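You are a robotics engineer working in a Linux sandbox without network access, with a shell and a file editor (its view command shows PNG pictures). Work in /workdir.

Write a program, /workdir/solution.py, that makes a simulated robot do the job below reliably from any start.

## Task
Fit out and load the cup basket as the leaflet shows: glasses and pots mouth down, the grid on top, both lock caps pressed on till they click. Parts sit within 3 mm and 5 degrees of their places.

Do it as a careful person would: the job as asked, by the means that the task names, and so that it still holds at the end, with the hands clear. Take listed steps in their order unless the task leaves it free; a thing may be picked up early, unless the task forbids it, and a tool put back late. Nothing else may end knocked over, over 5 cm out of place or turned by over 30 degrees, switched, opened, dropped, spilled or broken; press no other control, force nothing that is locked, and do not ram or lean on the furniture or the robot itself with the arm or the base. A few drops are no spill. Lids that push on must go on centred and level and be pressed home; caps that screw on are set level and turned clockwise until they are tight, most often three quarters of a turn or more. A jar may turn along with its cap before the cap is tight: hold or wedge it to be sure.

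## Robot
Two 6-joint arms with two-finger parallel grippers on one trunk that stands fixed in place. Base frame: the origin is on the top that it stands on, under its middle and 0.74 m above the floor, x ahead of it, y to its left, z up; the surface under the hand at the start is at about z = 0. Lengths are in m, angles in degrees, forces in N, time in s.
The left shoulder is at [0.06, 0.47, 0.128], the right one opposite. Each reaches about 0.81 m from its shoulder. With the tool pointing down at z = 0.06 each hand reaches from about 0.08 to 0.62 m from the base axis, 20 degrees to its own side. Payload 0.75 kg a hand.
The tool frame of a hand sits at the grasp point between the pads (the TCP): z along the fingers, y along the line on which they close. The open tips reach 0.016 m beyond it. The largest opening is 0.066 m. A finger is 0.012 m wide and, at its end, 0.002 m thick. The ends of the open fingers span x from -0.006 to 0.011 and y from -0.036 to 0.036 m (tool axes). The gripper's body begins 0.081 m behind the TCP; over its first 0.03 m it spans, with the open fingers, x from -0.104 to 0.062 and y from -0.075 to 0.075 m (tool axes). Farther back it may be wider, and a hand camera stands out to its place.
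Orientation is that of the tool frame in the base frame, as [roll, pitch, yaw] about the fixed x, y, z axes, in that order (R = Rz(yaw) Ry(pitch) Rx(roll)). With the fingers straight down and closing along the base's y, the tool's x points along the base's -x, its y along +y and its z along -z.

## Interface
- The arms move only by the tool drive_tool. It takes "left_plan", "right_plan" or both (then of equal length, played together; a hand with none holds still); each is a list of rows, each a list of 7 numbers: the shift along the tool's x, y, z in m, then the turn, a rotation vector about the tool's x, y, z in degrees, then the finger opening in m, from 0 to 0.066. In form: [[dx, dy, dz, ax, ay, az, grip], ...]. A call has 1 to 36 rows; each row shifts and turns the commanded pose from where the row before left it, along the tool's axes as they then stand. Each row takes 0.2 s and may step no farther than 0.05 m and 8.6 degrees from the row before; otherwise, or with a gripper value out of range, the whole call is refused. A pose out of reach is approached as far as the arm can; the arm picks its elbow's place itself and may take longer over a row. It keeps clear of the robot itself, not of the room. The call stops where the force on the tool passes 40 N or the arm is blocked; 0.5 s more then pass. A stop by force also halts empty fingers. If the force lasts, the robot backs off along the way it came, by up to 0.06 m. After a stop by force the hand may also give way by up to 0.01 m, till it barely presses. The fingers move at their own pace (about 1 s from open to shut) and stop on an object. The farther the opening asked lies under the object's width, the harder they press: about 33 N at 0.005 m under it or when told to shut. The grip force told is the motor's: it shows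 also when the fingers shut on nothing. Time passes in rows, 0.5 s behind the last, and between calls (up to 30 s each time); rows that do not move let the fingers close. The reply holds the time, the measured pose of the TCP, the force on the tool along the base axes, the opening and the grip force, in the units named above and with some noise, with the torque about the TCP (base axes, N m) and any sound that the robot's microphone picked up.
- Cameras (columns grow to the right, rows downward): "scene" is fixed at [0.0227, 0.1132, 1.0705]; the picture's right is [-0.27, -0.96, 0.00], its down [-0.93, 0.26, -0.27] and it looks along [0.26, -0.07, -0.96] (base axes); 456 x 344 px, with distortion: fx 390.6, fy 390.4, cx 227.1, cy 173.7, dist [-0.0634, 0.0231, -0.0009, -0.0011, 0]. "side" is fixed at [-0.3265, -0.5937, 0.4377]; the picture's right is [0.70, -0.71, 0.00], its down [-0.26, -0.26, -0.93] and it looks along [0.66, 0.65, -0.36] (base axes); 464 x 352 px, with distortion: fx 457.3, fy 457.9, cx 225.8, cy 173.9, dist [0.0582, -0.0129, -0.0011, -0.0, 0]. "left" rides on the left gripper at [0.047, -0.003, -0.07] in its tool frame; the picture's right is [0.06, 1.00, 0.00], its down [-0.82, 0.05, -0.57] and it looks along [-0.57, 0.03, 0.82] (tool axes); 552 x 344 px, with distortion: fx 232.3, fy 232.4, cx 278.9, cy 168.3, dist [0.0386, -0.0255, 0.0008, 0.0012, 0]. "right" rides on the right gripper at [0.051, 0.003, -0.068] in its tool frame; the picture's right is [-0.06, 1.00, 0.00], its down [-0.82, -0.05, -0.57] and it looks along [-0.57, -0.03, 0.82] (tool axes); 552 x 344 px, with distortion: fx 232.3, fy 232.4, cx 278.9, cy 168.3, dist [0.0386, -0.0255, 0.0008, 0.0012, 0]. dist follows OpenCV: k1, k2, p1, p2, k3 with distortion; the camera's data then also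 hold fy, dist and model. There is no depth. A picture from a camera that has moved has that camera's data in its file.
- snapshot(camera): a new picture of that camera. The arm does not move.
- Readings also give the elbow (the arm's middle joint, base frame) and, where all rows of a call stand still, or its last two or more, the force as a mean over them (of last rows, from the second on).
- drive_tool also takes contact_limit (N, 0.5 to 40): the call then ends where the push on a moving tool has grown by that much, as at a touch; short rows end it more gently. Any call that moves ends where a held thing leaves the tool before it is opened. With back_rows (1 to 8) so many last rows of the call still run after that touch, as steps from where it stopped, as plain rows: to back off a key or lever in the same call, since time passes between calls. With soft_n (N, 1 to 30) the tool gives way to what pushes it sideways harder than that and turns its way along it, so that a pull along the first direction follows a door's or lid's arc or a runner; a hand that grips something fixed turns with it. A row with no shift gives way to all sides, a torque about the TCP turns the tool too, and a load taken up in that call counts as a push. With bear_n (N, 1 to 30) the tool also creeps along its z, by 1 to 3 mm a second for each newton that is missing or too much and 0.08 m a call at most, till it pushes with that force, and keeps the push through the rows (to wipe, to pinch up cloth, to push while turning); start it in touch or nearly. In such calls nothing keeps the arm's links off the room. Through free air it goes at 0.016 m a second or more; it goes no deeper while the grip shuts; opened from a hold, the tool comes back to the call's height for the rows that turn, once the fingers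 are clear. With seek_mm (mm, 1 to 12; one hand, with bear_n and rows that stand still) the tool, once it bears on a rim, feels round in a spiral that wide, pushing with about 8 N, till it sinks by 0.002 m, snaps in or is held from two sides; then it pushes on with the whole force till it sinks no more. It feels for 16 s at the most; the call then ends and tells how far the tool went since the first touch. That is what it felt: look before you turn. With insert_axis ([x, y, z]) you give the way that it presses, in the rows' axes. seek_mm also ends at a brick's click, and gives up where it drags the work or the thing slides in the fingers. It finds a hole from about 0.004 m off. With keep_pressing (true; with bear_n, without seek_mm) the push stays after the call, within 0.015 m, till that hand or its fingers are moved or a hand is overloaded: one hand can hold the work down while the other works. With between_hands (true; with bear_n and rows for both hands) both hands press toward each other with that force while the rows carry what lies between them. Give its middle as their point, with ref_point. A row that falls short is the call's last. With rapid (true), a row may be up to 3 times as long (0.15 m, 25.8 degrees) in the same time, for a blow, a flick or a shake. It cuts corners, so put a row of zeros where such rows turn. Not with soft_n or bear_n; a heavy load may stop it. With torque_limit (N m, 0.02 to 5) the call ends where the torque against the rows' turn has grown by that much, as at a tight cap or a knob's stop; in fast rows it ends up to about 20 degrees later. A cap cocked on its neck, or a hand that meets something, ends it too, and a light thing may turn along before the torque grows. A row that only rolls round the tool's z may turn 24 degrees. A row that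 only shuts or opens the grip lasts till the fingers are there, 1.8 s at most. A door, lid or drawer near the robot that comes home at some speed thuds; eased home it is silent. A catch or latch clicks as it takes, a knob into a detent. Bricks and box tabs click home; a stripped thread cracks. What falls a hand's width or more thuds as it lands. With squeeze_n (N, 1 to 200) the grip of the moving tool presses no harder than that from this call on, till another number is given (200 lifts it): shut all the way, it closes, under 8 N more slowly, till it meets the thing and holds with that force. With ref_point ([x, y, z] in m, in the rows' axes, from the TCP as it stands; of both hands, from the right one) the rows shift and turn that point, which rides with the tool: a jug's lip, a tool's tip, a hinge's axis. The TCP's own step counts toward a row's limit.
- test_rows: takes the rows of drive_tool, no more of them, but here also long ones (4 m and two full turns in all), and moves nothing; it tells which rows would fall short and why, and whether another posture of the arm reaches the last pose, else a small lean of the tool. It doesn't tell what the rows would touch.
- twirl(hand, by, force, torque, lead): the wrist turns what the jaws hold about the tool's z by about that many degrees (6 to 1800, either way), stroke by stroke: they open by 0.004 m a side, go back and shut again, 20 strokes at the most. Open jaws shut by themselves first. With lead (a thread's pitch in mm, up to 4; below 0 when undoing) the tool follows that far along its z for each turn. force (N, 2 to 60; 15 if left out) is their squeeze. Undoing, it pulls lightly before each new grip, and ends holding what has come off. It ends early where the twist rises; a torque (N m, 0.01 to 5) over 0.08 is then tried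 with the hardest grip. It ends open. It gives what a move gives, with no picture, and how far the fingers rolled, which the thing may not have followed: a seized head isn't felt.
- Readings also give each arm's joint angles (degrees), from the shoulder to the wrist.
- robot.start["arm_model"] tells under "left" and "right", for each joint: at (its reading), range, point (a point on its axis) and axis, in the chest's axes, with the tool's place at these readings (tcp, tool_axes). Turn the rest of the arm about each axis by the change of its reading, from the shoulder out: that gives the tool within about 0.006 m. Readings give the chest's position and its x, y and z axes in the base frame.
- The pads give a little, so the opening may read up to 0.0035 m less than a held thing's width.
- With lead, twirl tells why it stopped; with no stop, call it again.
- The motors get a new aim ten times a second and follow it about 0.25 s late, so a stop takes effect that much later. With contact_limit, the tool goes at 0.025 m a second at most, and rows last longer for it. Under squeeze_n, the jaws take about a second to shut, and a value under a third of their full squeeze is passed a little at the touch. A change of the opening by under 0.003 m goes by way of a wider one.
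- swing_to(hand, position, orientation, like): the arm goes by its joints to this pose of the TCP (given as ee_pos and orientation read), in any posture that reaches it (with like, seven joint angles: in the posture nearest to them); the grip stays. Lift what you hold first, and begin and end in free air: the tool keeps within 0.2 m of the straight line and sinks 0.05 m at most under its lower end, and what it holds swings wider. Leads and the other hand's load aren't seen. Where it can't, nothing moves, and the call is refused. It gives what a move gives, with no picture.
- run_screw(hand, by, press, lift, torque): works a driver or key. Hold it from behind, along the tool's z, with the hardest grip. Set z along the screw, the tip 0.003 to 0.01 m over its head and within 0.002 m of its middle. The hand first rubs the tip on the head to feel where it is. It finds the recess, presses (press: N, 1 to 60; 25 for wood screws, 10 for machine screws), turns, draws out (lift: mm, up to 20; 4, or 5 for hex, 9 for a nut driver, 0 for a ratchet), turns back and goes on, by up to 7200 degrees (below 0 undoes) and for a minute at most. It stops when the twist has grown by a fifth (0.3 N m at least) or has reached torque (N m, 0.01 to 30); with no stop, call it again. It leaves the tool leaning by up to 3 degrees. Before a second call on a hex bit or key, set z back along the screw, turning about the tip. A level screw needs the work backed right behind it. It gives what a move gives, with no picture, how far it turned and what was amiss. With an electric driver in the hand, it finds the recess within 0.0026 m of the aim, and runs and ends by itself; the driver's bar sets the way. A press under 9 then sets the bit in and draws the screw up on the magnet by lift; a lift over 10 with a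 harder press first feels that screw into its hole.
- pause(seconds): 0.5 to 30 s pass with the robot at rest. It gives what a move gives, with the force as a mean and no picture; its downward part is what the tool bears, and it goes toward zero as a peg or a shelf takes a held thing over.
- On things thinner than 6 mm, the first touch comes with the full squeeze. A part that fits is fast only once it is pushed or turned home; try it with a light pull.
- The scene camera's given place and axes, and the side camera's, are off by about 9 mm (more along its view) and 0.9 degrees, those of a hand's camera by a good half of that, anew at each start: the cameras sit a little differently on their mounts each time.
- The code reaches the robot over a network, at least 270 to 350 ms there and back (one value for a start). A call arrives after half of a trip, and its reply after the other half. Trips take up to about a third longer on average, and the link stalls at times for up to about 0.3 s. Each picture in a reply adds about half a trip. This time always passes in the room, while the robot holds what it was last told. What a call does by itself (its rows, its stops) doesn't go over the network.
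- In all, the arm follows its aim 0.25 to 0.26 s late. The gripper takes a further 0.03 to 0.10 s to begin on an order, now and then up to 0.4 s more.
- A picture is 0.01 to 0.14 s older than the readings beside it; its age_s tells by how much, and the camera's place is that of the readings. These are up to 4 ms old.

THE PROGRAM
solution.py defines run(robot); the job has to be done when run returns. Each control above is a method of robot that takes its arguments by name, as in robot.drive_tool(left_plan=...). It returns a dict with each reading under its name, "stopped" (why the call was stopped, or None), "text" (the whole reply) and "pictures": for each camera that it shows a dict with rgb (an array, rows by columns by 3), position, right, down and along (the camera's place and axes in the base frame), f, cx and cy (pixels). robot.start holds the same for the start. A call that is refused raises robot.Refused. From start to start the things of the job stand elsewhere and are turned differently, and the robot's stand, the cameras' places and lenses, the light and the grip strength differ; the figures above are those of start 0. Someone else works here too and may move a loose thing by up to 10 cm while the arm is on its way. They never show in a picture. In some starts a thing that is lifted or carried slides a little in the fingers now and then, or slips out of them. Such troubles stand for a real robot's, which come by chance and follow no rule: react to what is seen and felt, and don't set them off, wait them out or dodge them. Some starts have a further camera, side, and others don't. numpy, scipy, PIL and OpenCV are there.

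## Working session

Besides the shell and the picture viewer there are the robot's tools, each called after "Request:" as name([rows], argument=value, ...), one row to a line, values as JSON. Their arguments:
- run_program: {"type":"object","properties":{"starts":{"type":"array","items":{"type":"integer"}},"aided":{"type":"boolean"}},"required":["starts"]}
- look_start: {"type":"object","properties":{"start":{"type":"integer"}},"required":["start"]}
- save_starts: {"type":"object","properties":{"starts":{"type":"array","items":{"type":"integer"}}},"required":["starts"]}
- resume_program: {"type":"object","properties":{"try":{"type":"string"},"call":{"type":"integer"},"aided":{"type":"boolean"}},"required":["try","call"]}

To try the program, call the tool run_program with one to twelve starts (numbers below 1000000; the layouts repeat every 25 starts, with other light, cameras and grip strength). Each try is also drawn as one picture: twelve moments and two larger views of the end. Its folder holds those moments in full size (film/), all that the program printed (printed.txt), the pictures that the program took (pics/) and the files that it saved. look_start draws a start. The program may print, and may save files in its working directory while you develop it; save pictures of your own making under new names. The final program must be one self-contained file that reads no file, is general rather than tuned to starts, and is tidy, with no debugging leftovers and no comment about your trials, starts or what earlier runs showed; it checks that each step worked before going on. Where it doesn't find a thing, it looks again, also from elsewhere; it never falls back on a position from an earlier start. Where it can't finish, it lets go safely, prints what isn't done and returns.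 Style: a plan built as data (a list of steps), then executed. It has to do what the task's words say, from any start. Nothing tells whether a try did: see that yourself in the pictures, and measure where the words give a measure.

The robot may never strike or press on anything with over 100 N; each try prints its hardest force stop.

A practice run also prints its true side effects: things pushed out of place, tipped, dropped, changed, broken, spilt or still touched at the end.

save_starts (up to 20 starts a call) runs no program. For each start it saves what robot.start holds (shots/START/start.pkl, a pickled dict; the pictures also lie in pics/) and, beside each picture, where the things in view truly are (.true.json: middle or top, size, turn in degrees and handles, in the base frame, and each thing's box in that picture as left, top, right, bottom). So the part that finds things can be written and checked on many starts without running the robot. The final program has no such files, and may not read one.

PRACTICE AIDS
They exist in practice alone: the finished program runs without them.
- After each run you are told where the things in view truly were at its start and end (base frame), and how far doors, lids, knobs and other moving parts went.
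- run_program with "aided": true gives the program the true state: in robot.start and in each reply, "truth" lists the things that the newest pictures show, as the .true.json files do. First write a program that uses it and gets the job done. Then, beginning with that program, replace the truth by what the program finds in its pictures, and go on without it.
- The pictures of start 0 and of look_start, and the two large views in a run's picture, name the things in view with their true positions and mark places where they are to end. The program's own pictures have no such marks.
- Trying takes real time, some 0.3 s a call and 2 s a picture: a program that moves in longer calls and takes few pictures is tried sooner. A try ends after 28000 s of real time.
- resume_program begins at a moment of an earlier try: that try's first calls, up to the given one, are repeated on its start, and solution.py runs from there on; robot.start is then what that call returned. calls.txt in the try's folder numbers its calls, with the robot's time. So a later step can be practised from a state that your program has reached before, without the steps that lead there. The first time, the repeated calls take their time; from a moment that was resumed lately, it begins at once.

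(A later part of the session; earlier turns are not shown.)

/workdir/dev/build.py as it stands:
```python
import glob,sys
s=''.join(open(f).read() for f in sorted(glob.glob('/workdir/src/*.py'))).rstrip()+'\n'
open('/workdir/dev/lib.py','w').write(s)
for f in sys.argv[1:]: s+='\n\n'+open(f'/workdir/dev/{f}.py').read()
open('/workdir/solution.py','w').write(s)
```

View /workdir/v/a.png

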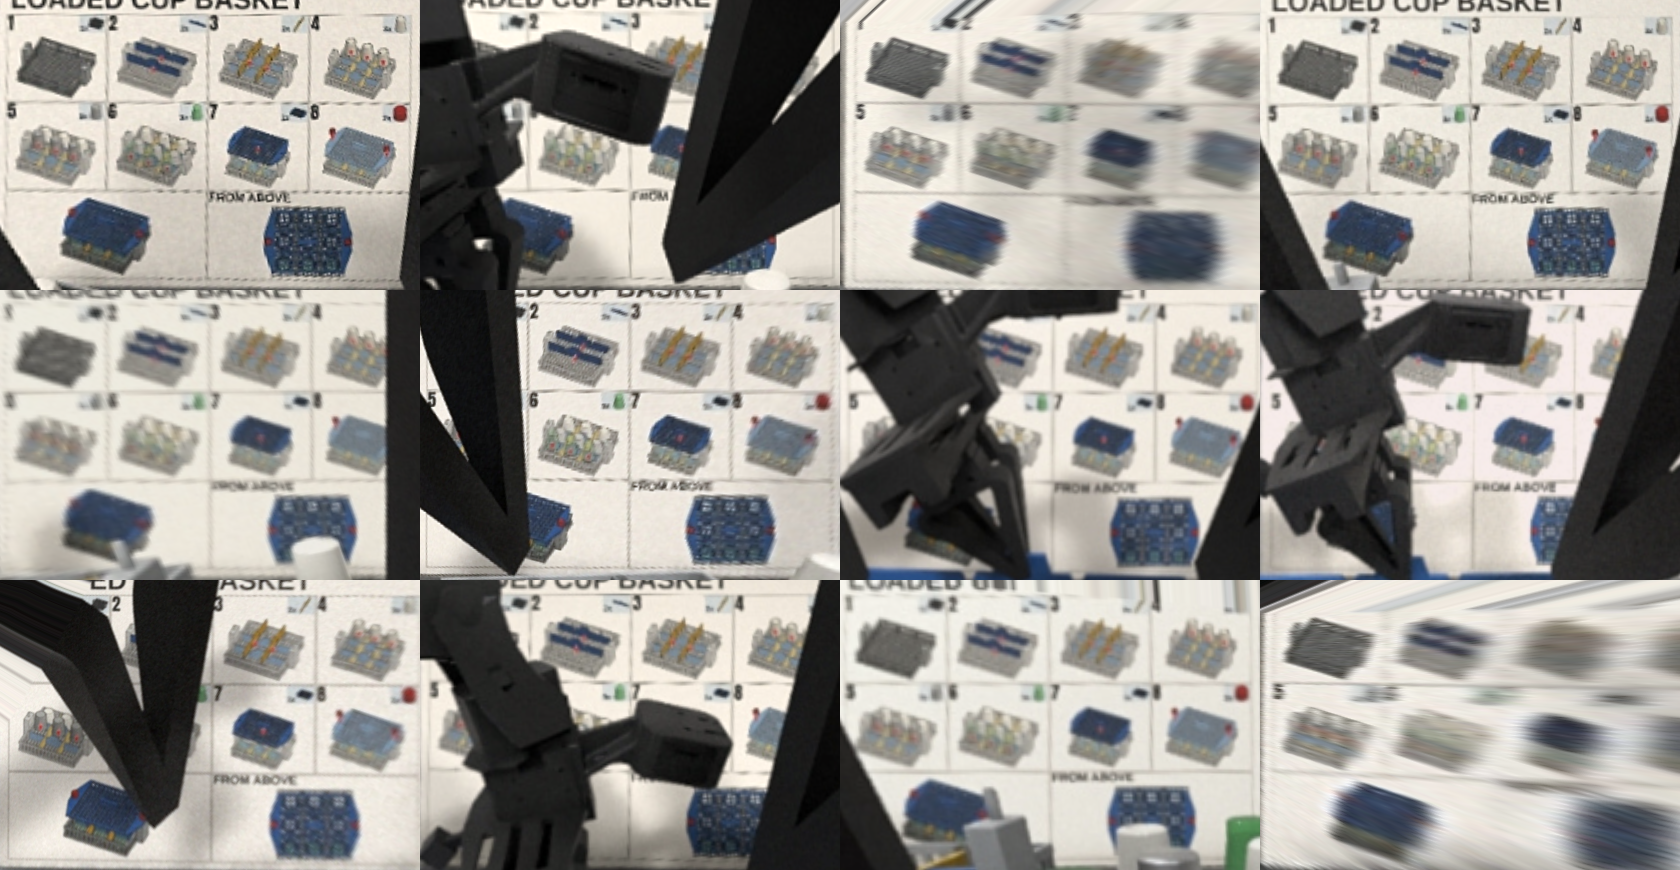

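```bash
cd /workdir && python3 dev/build.py && python3 dev/lint.py && diff <(cat dev/src_v8/*.py) <(cat src/*.py) | grep '^>' | cut -c3- ; tail -15 solution.py
```

```text
unused def run
local edges {'eye'}
local width_at {'point'}
undefined set()
2069 lines; >120: 0 >130: 0
FLOOR, CUP_SEAT, RIM, POST_TOP, PIN_TOP, PIN_X, GRID_PLATE = 5.0, 5.5, 41.6, 73.5, 92.0, 113.0, 6.0
def propped_fit(shot, shape, spot):
    """Fit a perforated plate that lies near the spot, perhaps aslant on other things."""
    def refined(frame):
        for spans in ((8, 6, 5, 4), (5, 4, 3, 2)):
            frame = fit([shot], shape.rim, frame, (8, 8, 15, 150, 150, 40), spans=spans).frame
        return fit([shot], shape, track_mesh(shot, shape, frame, ()).frame, (2, 2, 3, 30, 30, 10))

    peaks = [sweep(shot, shape, from_twist(np.r_[spot, stance, 0]), 70, range(0, 180, 4), grain=2.5)[0]
             for stance in lattice(range(15, 100, 18), range(-400, 401, 200), range(-400, 401, 200))]
    return max((refined(frame) for _, frame in sorted(peaks, key=lambda peak: -peak[0])[:16]),
               key=lambda thing: thing.quality * thing.support)


    def relax(self):
        """Stop pushing, and stay where the tool has got to."""
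        self.creep(self.tool)

def sidestep(arm, tool, cloud):
    """The tool pose, shifted if need be to take the load out from under the shoulder and clear of the cloud."""
    if not fouls_shoulder(arm, arm.bulk(tool)[1:], 4):
        return tool
    options = [shift(*offset) @ tool for offset in lattice(range(-90, 91, 10), range(-90, 91, 10))]
    return max((option for option in options if not fouls_shoulder(arm, arm.bulk(option)[1:], 8)),
               key=lambda option: min(clearance(arm.bulk(option), cloud), 20) - apart(option, tool) / 5)
        wrist, own = arm.wrist(tool)[:2], arm.inverse(tool)
        joints = arm.inverse(shift(*-wrist * np.clip(tuck, 0, max(norm(wrist) - 220, 0)) / norm(wrist)) @ raised)
        return np.clip(np.unwrap([own, joints], axis=0)[1], np.minimum(JOINT_LOW, own), np.maximum(JOINT_HIGH, own))
    if isinstance(thing.shape, Round) and not upright(thing.frame):
        closes_level = abs(tool[2, 1]) < (0.6 if shape is GRID else 0.3)
                strain = (2 if shape is GRID else 0.6) / joints[2] ** 2 + 0.2 / joints[4] ** 2 + joints[5] ** 2 / 3
        return shown.mean() > (0.6 if shape is GRID else 0.85) and frame[0, 3] > -40 and at_hand and off_grid
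    def seek_grid(self):
        """The grid, however it lies; None if it is not found."""
        hint = sweep(self.overview(), GRID, shift(300, 0, 40), 400, range(0, 180, 4), grain=2)[0][1]
        for (dip, aside), arm in itertools.product(BASKET_VIEWS, [arm for arm in self.arms if arm.load is None]):
            with contextlib.suppress(Trouble):
                self.rest(self.other(arm))
                self.aim_camera(arm, hint[:3, 3], 330, dip, bearing(hint[:3, 3] - arm.shoulder) + aside * arm.side)
                grid = propped_fit(arm.snap(), GRID, hint[:2, 3])
                if grid.quality > 0.75 and grid.support > 150:
                    return grid
        return None

    + [Step(CREAM_POT, x, 64, CUP_SEAT, 0) for x in (-68, 0, 68)]
    + [Step(SAUCE_POT, x, 0, CUP_SEAT, 0) for x in (-68, 0, 68)]
    + [Step(GLASS, x, -64, CUP_SEAT, 0) for x in (-68, 0, 68)]
ATTEMPTS = 24
def sits_right(step, frame, resets):
    """Whether a pose in the basket is the step's place. A grid or cap that is down on the pins is centred by them.

    A cup is held to a margin for the error of measurement, which shrinks each time that the cup has been set anew.
    """
    play = min(2.1 + 0.4 * resets, 2.9) if step.shape in CUPS else 2.9 if step.shape in DIVIDERS else 10
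    aside = norm(carry(error, 0.75 * step.shape.height * Z if step.shape in CUPS else 0 * Z)[:2])
    return aside < play and -4 < error[2, 3] < 2.6 and tilt(error) < 4 and abs(swivel) < 2
        self.rejected = []
        self.stops = []
        self.origins = {}
        """Poses at which a part could stand free on the table; first those between the arms and not used before."""
                       key=lambda spot: norm(spot - 200 * X) + 60 * sum(norm(spot - old) < 50 for old in self.stops))
        up = thing.frame[:3, 2] if shape is GRID else Z
        above = shift(*up * (14 + max((cloud_of([thing]) - carry(thing.frame @ hold.tool, PAD)) @ up)))
        self.doubted, self.misfit = move.thing.frame, False
        if tilt(move.thing.frame) < 3 and apart(move.thing.frame, self.basket.frame) > 140:
            self.origins[move.thing.shape] = move.thing.frame
            aside = sidestep(arm, shift(z=25) @ arm.tool, cloud_of(self.around(arm)))
            arm.creep(shift(z=20) @ arm.tool, aside, pace=8)
        arm.relax()
            line_up(4)
            arm.creep(tool_at(-1.5), pace=3)
        arm.relax()
        above = shift(z=26 if arm.load.shape is GRID else 50) @ frame @ inv(arm.load.frame)
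        self.stops.append(np.r_[frame[:2, 3], TABLE])
        self.go(arm, sidestep(arm, above, cloud_of(self.around(arm))))
        arm.creep(above, pace=8)
        self.loose.append(Thing(arm.load.shape, frame))
            part = self.measure(shots, step.shape, guesses, (2, 2, 0.2 if step.shape in CUPS else 2, 20, 20, 20))
            elif not sits_right(step, inv(self.basket.frame) @ part.frame, self.rejected.count(step)):
                self.rejected.append(step)
        """Do what comes next for the step, from the state that things are in.

        A slide of the basket may shift the cups in it, so they are checked last thing before the grid is taken.
        """
        move = suits and step.shape not in (GRID, CAP) and self.slide_move(step, [(arm, inv(arm.load.frame))])
        shape, origin = arm.load.shape, self.origins.get(arm.load.shape)
        vacant = origin is not None and clearance([Thing(shape, origin)], cloud_of(self.loose + [self.basket])) > 3
        frames = [origin] * bool(vacant) + spots + lying
        hold = next(filter(None, (self.leave_hold(arm, frame) for frame in frames)), None)
    def uncover(self, step):
        """Take up a grid that lies askew on the basket or on something else."""
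        grid = step.shape is GRID and GRID in self.missing() and self.seek_grid()
        if grid and sits_right(step, inv(self.basket.frame) @ grid.frame, 0):
            self.audit([step])
        elif grid:
            self.loose.append(grid)
            self.doubted = None
        takes = self.takes([thing for thing in self.loose if thing.shape is GRID and thing.frame[2, 3] > TABLE + 6])
        self.uncover(step)
                    self.put_aside(arm)
                self.rest(arm)
            except Trouble as trouble:
                print(f'Trouble: {trouble}.')


def run(robot):
    job = Job(robot)
    try:
        job.execute(PLAN)
    finally:
        job.withdraw()
    for step in PLAN:
        if step not in job.fitted:
            print(f'Not done: the {step.shape.name} at x = {step.x:.0f}, y = {step.y:.0f} mm in the basket.')
```

Request:
run_program(starts=[180,181,182,183,184,191,193,20,21,22,23,24])

```text
start 180: the program ran to its end; ended at 944 s after 540 calls; force stops 0; side effects: none; picture: runs/052_start180/film.png
truly, at the start (base frame, m): 
truly, at the end (base frame, m): cup basket middle [0.298, 0.021, 0.048], turned -92.0 degrees; long divider middle [0.33, 0.02, 0.03], turned 88.0 degrees; cross divider middle [0.298, -0.014, 0.03], turned 178.0 degrees; long divider middle [0.266, 0.022, 0.03], turned 88.0 degrees; cross divider middle [0.299, 0.054, 0.03], turned 178.0 degrees; shot glass middle [0.234, 0.023, 0.038], turned 25.0 degrees; shot glass middle [0.236, 0.092, 0.038], turned 99.0 degrees; shot glass middle [0.232, -0.045, 0.038], turned -167.0 degrees; sauce pot middle [0.301, 0.088, 0.035], turned 61.0 degrees; sauce pot middle [0.297, -0.047, 0.035], turned 144.0 degrees; sauce pot middle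 [0.298, 0.021, 0.035], turned 81.0 degrees; cream pot middle [0.362, 0.018, 0.036], turned 88.0 degrees; cream pot middle [0.365, 0.087, 0.036], turned 87.0 degrees; cream pot middle [0.36, -0.048, 0.036], turned 126.0 degrees; cover grid middle [0.298, 0.021, 0.091], turned 88.0 degrees; lock cap middle [0.294, -0.092, 0.091], turned 142.0 degrees

start 181: the program ran to its end; ended at 1081 s after 618 calls; force stops 0; side effects: none; picture: runs/052_start181/film.png
truly, at the start (base frame, m): 
truly, at the end (base frame, m): cup basket middle [0.347, 0.02, 0.048], turned -97.0 degrees; long divider middle [0.379, 0.015, 0.03], turned -97.0 degrees; cross divider middle [0.343, -0.015, 0.03], turned -7.0 degrees; long divider middle [0.315, 0.023, 0.03], turned -97.0 degrees; cross divider middle [0.351, 0.053, 0.03], turned -7.0 degrees; shot glass middle [0.284, 0.028, 0.038], turned 39.0 degrees; shot glass middle [0.291, 0.095, 0.038], turned 121.0 degrees; shot glass middle [0.276, -0.041, 0.038], turned -180.0 degrees; sauce pot middle [0.355, 0.087, 0.035], turned 143.0 degrees; sauce pot middle [0.347, 0.019, 0.035], turned 20.0 degrees; sauce pot middle [0.339, -0.049, 0.035], turned -88.0 degrees; cream pot middle [0.42, 0.08, 0.036], turned 105.0 degrees; cream pot middle [0.41, 0.012, 0.036], turned 48.0 degrees; cream pot middle [0.403, -0.056, 0.036], turned 173.0 degrees; cover grid middle [0.346, 0.02, 0.091], turned -97.0 degrees; lock cap middle [0.36, 0.132, 0.091], turned -27.0 degrees

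start 182: the program ran to its end; ended at 786 s after 397 calls; force stops 0; side effects: cream pot is still touched; picture: runs/052_start182/film.png
truly, at the start (base frame, m): 
truly, at the end (base frame, m): 
Trouble: the right arm stopped: stopped in row 7 (right hand): the held thing left the tool; the commanded pose is now the measured one.
Trouble: the cream pot or its place is out of reach.
Trouble: the cream pot or its place is out of reach.
Trouble: the cream pot or its place is out of reach.
Trouble: the cream pot or its place is out of reach.
Trouble: the cream pot or its place is out of reach.
Trouble: the cream pot or its place is out of reach.
Trouble: the cream pot or its place is out of reach.
Trouble: the cream pot or its place is out of reach.
Trouble: the cream pot or its place is out of reach.
Trouble: the cream pot or its place is out of reach.
Trouble: the cream pot or its place is out of reach.
Trouble: the cream pot or its place is out of reach.
Not done: the cream pot at x = 68, y = 64 mm in the basket.
Not done: the sauce pot at x = -68, y = 0 mm in the basket.
Not done: the sauce pot at x = 0, y = 0 mm in the basket.
Not done: the sauce pot at x = 68, y = 0 mm in the basket.
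Not done: the shot glass at x = -68, y = -64 mm in the basket.
Not done: the shot glass at x = 0, y = -64 mm in the basket.
Not done: the shot glass at x = 68, y = -64 mm in the basket.
Not done: the grid at x = 0, y = 0 mm in the basket.
Not done: the lock cap at x = -113, y = 0 mm in the basket.
Not done: the lock cap at x = 113, y = 0 mm in the basket.

start 183: the program ran to its end; ended at 1091 s after 634 calls; force stops 0; side effects: none; picture: runs/052_start183/film.png
truly, at the start (base frame, m): 
truly, at the end (base frame, m): cup basket middle [0.362, 0.026, 0.048], turned 103.0 degrees; long divider middle [0.394, 0.033, 0.03], turned -77.0 degrees; cross divider middle [0.371, -0.007, 0.03], turned 13.0 degrees; long divider middle [0.332, 0.019, 0.03], turned -77.0 degrees; cross divider middle [0.356, 0.059, 0.03], turned 13.0 degrees; shot glass middle [0.316, -0.055, 0.038], turned -9.0 degrees; shot glass middle [0.284, 0.078, 0.038], turned 125.0 degrees; shot glass middle [0.3, 0.012, 0.038], turned 134.0 degrees; sauce pot middle [0.346, 0.091, 0.035], turned 140.0 degrees; sauce pot middle [0.379, -0.041, 0.035], turned -81.0 degrees; sauce pot middle [0.362, 0.026, 0.035], turned 133.0 degrees; cream pot middle [0.408, 0.106, 0.036], turned 130.0 degrees; cream pot middle [0.425, 0.04, 0.036], turned 118.0 degrees; cream pot middle [0.44, -0.026, 0.036], turned -7.0 degrees; cover grid middle [0.363, 0.025, 0.091], turned 103.0 degrees; lock cap middle [0.387, -0.085, 0.091], turned -77.0 degrees
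Trouble: the cream pot is not where it was.

start 184: the program ran to its end; ended at 1321 s after 751 calls; force stops 0; side effects: none; picture: runs/052_start184/film.png
truly, at the start (base frame, m): 
truly, at the end (base frame, m): cup basket middle [0.364, 0.041, 0.048], turned -97.0 degrees; long divider middle [0.396, 0.037, 0.03], turned -97.0 degrees; cross divider middle [0.36, 0.006, 0.03], turned -7.0 degrees; long divider middle [0.332, 0.044, 0.03], turned -97.0 degrees; cross divider middle [0.368, 0.074, 0.03], turned -7.0 degrees; shot glass middle [0.308, 0.115, 0.038], turned 124.0 degrees; shot glass middle [0.293, -0.019, 0.038], turned 113.0 degrees; shot glass middle [0.301, 0.049, 0.038], turned 72.0 degrees; sauce pot middle [0.364, 0.041, 0.035], turned 108.0 degrees; sauce pot middle [0.371, 0.109, 0.035], turned -175.0 degrees; sauce pot middle [0.356, -0.026, 0.035], turned 66.0 degrees; cream pot middle [0.435, 0.101, 0.036], turned -144.0 degrees; cream pot middle [0.427, 0.034, 0.036], turned 78.0 degrees; cream pot middle [0.419, -0.034, 0.036], turned 24.0 degrees; cover grid middle [0.364, 0.041, 0.091], turned -97.0 degrees; lock cap middle [0.377, 0.153, 0.091], turned -68.0 degrees
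Trouble: a sauce pot does not sit right.
Trouble: the right arm stopped: stopped in row 12 (right hand): the held thing left the tool; the commanded pose is now the measured one.

start 191: the program ran to its end; ended at 1282 s after 684 calls; force stops 0; side effects: none; picture: runs/052_start191/film.png
truly, at the start (base frame, m): 
truly, at the end (base frame, m): cup basket middle [0.365, 0.056, 0.048], turned 9.0 degrees; long divider middle [0.36, 0.088, 0.03], turned 9.0 degrees; cross divider middle [0.398, 0.061, 0.03], turned -81.0 degrees; long divider middle [0.37, 0.024, 0.03], turned 9.0 degrees; cross divider middle [0.331, 0.05, 0.03], turned -81.0 degrees; shot glass middle [0.442, 0.004, 0.038], turned 47.0 degrees; shot glass middle [0.307, -0.016, 0.038], turned 171.0 degrees; shot glass middle [0.375, -0.007, 0.038], turned -172.0 degrees; sauce pot middle [0.366, 0.057, 0.035], turned 164.0 degrees; sauce pot middle [0.434, 0.068, 0.035], turned -9.0 degrees; sauce pot middle [0.298, 0.046, 0.035], turned 106.0 degrees; cream pot middle [0.288, 0.11, 0.036], turned 106.0 degrees; cream pot middle [0.423, 0.129, 0.036], turned 20.0 degrees; cream pot middle [0.355, 0.12, 0.036], turned 148.0 degrees; cover grid middle [0.366, 0.056, 0.091], turned 9.0 degrees; lock cap middle [0.253, 0.039, 0.091], turned 22.0 degrees
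Trouble: the right arm stopped: stopped in row 9 (right hand): the held thing left the tool; the commanded pose is now the measured one.
Trouble: the right arm stopped: stopped in row 9 (right hand): the held thing left the tool; the commanded pose is now the measured one.
Trouble: the left arm stopped: stopped in row 8 (left hand): the held thing left the tool; the commanded pose is now the measured one.

start 193: the program ran to its end; ended at 976 s after 596 calls; force stops 0; side effects: none; picture: runs/052_start193/film.png
truly, at the start (base frame, m): 
truly, at the end (base frame, m): cup basket middle [0.308, -0.005, 0.048], turned -90.0 degrees; long divider middle [0.34, -0.006, 0.03], turned -90.0 degrees; cross divider middle [0.309, -0.04, 0.03], turned 0.0 degrees; long divider middle [0.276, -0.006, 0.03], turned -90.0 degrees; cross divider middle [0.309, 0.028, 0.03], turned 0.0 degrees; shot glass middle [0.244, -0.005, 0.038], turned 52.0 degrees; shot glass middle [0.245, 0.063, 0.038], turned 92.0 degrees; shot glass middle [0.244, -0.073, 0.038], turned 126.0 degrees; sauce pot middle [0.309, 0.063, 0.035], turned 97.0 degrees; sauce pot middle [0.308, -0.005, 0.035], turned 10.0 degrees; sauce pot middle [0.308, -0.072, 0.035], turned 96.0 degrees; cream pot middle [0.373, -0.073, 0.036], turned 95.0 degrees; cream pot middle [0.374, 0.064, 0.036], turned 57.0 degrees; cream pot middle [0.372, -0.004, 0.036], turned 131.0 degrees; cover grid middle [0.309, -0.006, 0.091], turned -90.0 degrees; lock cap middle [0.308, -0.118, 0.091], turned -16.0 degrees

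start 20: the program ran to its end; ended at 998 s after 577 calls; force stops 0; side effects: none; picture: runs/052_start20/film.png
truly, at the start (base frame, m): cup basket middle [0.365, 0.0, 0.048], turned -91.0 degrees; long divider middle [0.351, 0.248, 0.03], turned -75.0 degrees; cross divider middle [0.409, 0.263, 0.03], turned -75.0 degrees; long divider middle [0.38, 0.255, 0.03], turned -75.0 degrees; cross divider middle [0.438, 0.271, 0.03], turned -75.0 degrees; shot glass middle [0.111, -0.054, 0.031], turned 76.0 degrees; shot glass middle [0.306, -0.368, 0.033], turned 78.0 degrees; shot glass middle [0.488, -0.28, 0.033], turned 73.0 degrees; sauce pot middle [0.206, -0.155, 0.03], turned 72.0 degrees; sauce pot middle [0.32, -0.18, 0.03], turned 116.0 degrees; sauce pot middle [0.446, -0.384, 0.03], turned 123.0 degrees; cream pot middle [0.133, -0.256, 0.029], turned 122.0 degrees; cream pot middle [0.383, -0.259, 0.031], turned 114.0 degrees; cream pot middle [0.438, -0.183, 0.031], turned 89.0 degrees; cover grid middle [0.137, 0.298, 0.017], turned 172.0 degrees; lock cap middle [0.209, -0.092, 0.011], turned 27.0 degrees
truly, at the end (base frame, m): cup basket middle [0.365, 0.0, 0.048], turned -91.0 degrees; long divider middle [0.397, 0.0, 0.03], turned -91.0 degrees; cross divider middle [0.365, -0.034, 0.03], turned -1.0 degrees; long divider middle [0.333, 0.001, 0.03], turned -91.0 degrees; cross divider middle [0.366, 0.034, 0.03], turned -1.0 degrees; shot glass middle [0.302, 0.068, 0.038], turned -61.0 degrees; shot glass middle [0.302, 0.001, 0.038], turned 77.0 degrees; shot glass middle [0.3, -0.067, 0.038], turned 133.0 degrees; sauce pot middle [0.365, 0.069, 0.035], turned 70.0 degrees; sauce pot middle [0.365,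 -0.068, 0.035], turned 129.0 degrees; sauce pot middle [0.365, 0.001, 0.035], turned 152.0 degrees; cream pot middle [0.428, 0.0, 0.036], turned 91.0 degrees; cream pot middle [0.43, 0.067, 0.036], turned 113.0 degrees; cream pot middle [0.429, -0.068, 0.036], turned 43.0 degrees; cover grid middle [0.366, 0.001, 0.091], turned -90.0 degrees; lock cap middle [0.364, -0.113, 0.091], turned 102.0 degrees

start 21: the program ran to its end; ended at 1000 s after 619 calls; force stops 0; side effects: none; picture: runs/052_start21/film.png
truly, at the start (base frame, m): 
truly, at the end (base frame, m): cup basket middle [0.284, -0.005, 0.048], turned -160.0 degrees; long divider middle [0.274, 0.025, 0.03], turned 20.0 degrees; cross divider middle [0.316, 0.007, 0.03], turned -70.0 degrees; long divider middle [0.295, -0.035, 0.03], turned 20.0 degrees; cross divider middle [0.252, -0.017, 0.03], turned -70.0 degrees; shot glass middle [0.37, -0.042, 0.038], turned 42.0 degrees; shot glass middle [0.242, -0.088, 0.038], turned -177.0 degrees; shot glass middle [0.306, -0.066, 0.038], turned 132.0 degrees; sauce pot middle [0.284, -0.006, 0.035], turned 109.0 degrees; sauce pot middle [0.221, -0.028, 0.035], turned 44.0 degrees; sauce pot middle [0.349, 0.019, 0.035], turned 47.0 degrees; cream pot middle [0.263, 0.057, 0.036], turned 30.0 degrees; cream pot middle [0.328, 0.079, 0.036], turned 103.0 degrees; cream pot middle [0.199, 0.032, 0.036], turned 79.0 degrees; cover grid middle [0.284, -0.004, 0.091], turned 20.0 degrees; lock cap middle [0.178, -0.043, 0.091], turned 118.0 degrees

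start 22: the program ran to its end; ended at 1220 s after 710 calls; force stops 0; side effects: none; picture: runs/052_start22/film.png
truly, at the start (base frame, m): 
truly, at the end (base frame, m): cup basket middle [0.358, 0.086, 0.048], turned -178.0 degrees; long divider middle [0.358, 0.117, 0.03], turned 2.0 degrees; cross divider middle [0.392, 0.087, 0.03], turned -88.0 degrees; long divider middle [0.36, 0.054, 0.03], turned 2.0 degrees; cross divider middle [0.324, 0.084, 0.03], turned -88.0 degrees; shot glass middle [0.428, 0.024, 0.038], turned 41.0 degrees; shot glass middle [0.292, 0.019, 0.038], turned 177.0 degrees; shot glass middle [0.361, 0.022, 0.038], turned -173.0 degrees; sauce pot middle [0.358, 0.086, 0.035], turned 86.0 degrees; sauce pot middle [0.291, 0.084, 0.035], turned -74.0 degrees; sauce pot middle [0.428, 0.088, 0.035], turned 7.0 degrees; cream pot middle [0.288, 0.147, 0.036], turned 73.0 degrees; cream pot middle [0.425, 0.152, 0.036], turned 170.0 degrees; cream pot middle [0.356, 0.15, 0.036], turned 66.0 degrees; cover grid middle [0.359, 0.086, 0.091], turned 2.0 degrees; lock cap middle [0.245, 0.082, 0.091], turned 49.0 degrees
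Trouble: a sauce pot does not sit right.
Trouble: the left arm stopped: stopped in row 7 (left hand): the held thing left the tool; the commanded pose is now the measured one.

start 23: the program ran to its end; ended at 2055 s after 1000 calls; force stops 0; side effects: none; picture: runs/052_start23/film.png
truly, at the start (base frame, m): 
truly, at the end (base frame, m): cup basket middle [0.342, 0.091, 0.048], turned -83.0 degrees; long divider middle [0.374, 0.095, 0.03], turned -83.0 degrees; cross divider middle [0.347, 0.057, 0.03], turned 7.0 degrees; long divider middle [0.311, 0.086, 0.03], turned -83.0 degrees; cross divider middle [0.338, 0.124, 0.03], turned -173.0 degrees; shot glass middle [0.288, 0.013, 0.038], turned 3.0 degrees; shot glass middle [0.281, 0.082, 0.038], turned 127.0 degrees; shot glass middle [0.272, 0.149, 0.038], turned 100.0 degrees; sauce pot middle [0.353, 0.023, 0.035], turned -162.0 degrees; sauce pot middle [0.344, 0.09, 0.035], turned 158.0 degrees; sauce pot middle [0.335, 0.157, 0.035], turned 119.0 degrees; cream pot middle [0.398, 0.166, 0.036], turned -179.0 degrees; cream pot middle [0.407, 0.099, 0.036], turned 112.0 degrees; cream pot middle [0.415, 0.031, 0.036], turned 82.0 degrees; cover grid middle [0.341, 0.092, 0.091], turned -83.0 degrees; lock cap middle [0.327, 0.203, 0.091], turned 89.0 degrees
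Trouble: the right arm stopped: stopped in row 9 (right hand): the held thing left the tool; the commanded pose is now the measured one.
Trouble: the left arm stopped: stopped in row 8 (left hand): the held thing left the tool; the commanded pose is now the measured one.

start 24: the program ran to its end; ended at 1011 s after 574 calls; force stops 0; side effects: none; picture: runs/052_start24/film.png
truly, at the start (base frame, m): 
truly, at the end (base frame, m): cup basket middle [0.363, -0.019, 0.048], turned -9.0 degrees; long divider middle [0.369, 0.013, 0.03], turned -9.0 degrees; cross divider middle [0.397, -0.025, 0.03], turned 81.0 degrees; long divider middle [0.359, -0.05, 0.03], turned -9.0 degrees; cross divider middle [0.33, -0.014, 0.03], turned -99.0 degrees; shot glass middle [0.353, -0.083, 0.038], turned 57.0 degrees; shot glass middle [0.286, -0.071, 0.038], turned -162.0 degrees; shot glass middle [0.42, -0.092, 0.038], turned 86.0 degrees; sauce pot middle [0.297, -0.009, 0.035], turned -166.0 degrees; sauce pot middle [0.363, -0.019, 0.035], turned -177.0 degrees; sauce pot middle [0.43, -0.029, 0.035], turned 90.0 degrees; cream pot middle [0.306, 0.055, 0.036], turned 97.0 degrees; cream pot middle [0.374, 0.044, 0.036], turned 168.0 degrees; cream pot middle [0.441, 0.033, 0.036], turned 7.0 degrees; cover grid middle [0.364, -0.02, 0.091], turned -9.0 degrees; lock cap middle [0.252, -0.001, 0.091], turned 83.0 degrees
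```

```bash
cd /workdir && cat <<'EOF' | python3 dev/score.py
23 342 91 -83|288 13 281 82 272 149|353 23 344 90 335 157|398 166 407 99 415 31
180 298 21 -92|234 23 236 92 232 -45|301 88 297 -47 298 21|362 18 365 87 360 -48
181 347 20 -97|284 28 291 95 276 -41|355 87 347 19 339 -49|420 80 410 12 403 -56
183 362 26 103|316 -55 284 78 300 12|346 91 379 -41 362 26|408 106 425 40 440 -26
184 364 41 -97|308 115 293 -19 301 49|364 41 371 109 356 -26|435 101 427 34 419 -34
191 365 56 9|442 4 307 -16 375 -7|366 57 434 68 298 46|288 110 423 129 355 120
193 308 -5 -90|244 -5 245 63 244 -73|309 63 308 -5 308 -72|373 -73 374 64 372 -4
20 365 0 -91|302 68 302 1 300 -67|365 69 365 -68 365 1|428 0 430 67 429 -68
21 284 -5 -160|370 -42 242 -88 306 -66|284 -6 221 -28 349 19|263 57 328 79 199 32
22 358 86 -178|428 24 292 19 361 22|358 86 291 84 428 88|288 147 425 152 356 150
24 363 -19 -9|353 -83 286 -71 420 -92|297 -9 363 -19 430 -29|306 55 374 44 441 33
EOF
cat dev/score.py; ls runs | tail -14
```

```text
23 max 3.0 [3.  2.8 2.5] [2.8 2.2 2. ] [0.8 1.5 1.2]
180 max 1.4 [0.2 0.9 0.4] [1.1 1.4 0. ] [0.8 0.7 1.3]
181 max 1.5 [0.6 0.8 1.5] [0.6 1.  1.5] [1.2 0.6 1. ]
183 max 1.9 [1.1 0.4 0.5] [1.4 1.9 0. ] [1.2 0.8 0.4]
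184 max 1.5 [1.5 0.9 0.6] [0.  1.4 0.6] [0.9 1.  0.4]
191 max 2.3 [0.6 2.  0.2] [1.4 2.3 0.7] [1.4 1.2 0.8]
193 max 2.2 [0. 1. 0.] [1. 0. 1.] [1.  2.2 1. ]
20 max 1.6 [1.1 1.  0.2] [1.6 1.2 1. ] [1.5 0.2 1.6]
21 max 2.1 [0.2 0.4 0.9] [1.  0.9 1.3] [2.1 2.1 0.8]
22 max 2.1 [0.5 0.7 0.8] [0.  1.  2.1] [0.6 1.3 0.2]
24 max 1.3 [0.8 0.6 0.9] [1.3 0.  0.7] [0.2 1.  1. ]
"""stdin lines: start bx by yaw | L x y x y | X x y x y | G xy*3 | S xy*3 | C xy*3 | grid xy | cap xy   (mm)"""
import sys, numpy as np
for l in sys.stdin:
    p = [np.array(s.split(), float) for s in l.split('|')]
    if len(p) < 2: continue
    n, bx, by, a = p[0]; a = np.radians(a); R = np.array([[np.cos(a), -np.sin(a)], [np.sin(a), np.cos(a)]])
    if R[:, 1].sum() < 0: R = -R
    cells = lambda y: [(x, y) for x in (-68, 0, 68)]
    want = [[(0, 32), (0, -32)], [(34, 0), (-34, 0)], cells(-64), cells(0), cells(64), [(0, 0)], [(113, 0), (-113, 0)]]
    if len(p) == 4: want = want[2:5]
    out = []
    for q, w in zip(p[1:], want):
        loc = (q.reshape(-1, 2) - (bx, by)) @ R
        d = np.linalg.norm(loc[:, None] - np.array(w), axis=2)
        assert len(set(d.argmin(1))) == len(d)
        out.append(d.min(1).round(1))
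    print(int(n), 'max %.1f' % max(o.max() for o in out), *out)
051_start165
051_start167
052_start180
052_start181
052_start182
052_start183
052_start184
052_start191
052_start193
052_start20
052_start21
052_start22
052_start23
052_start24
```

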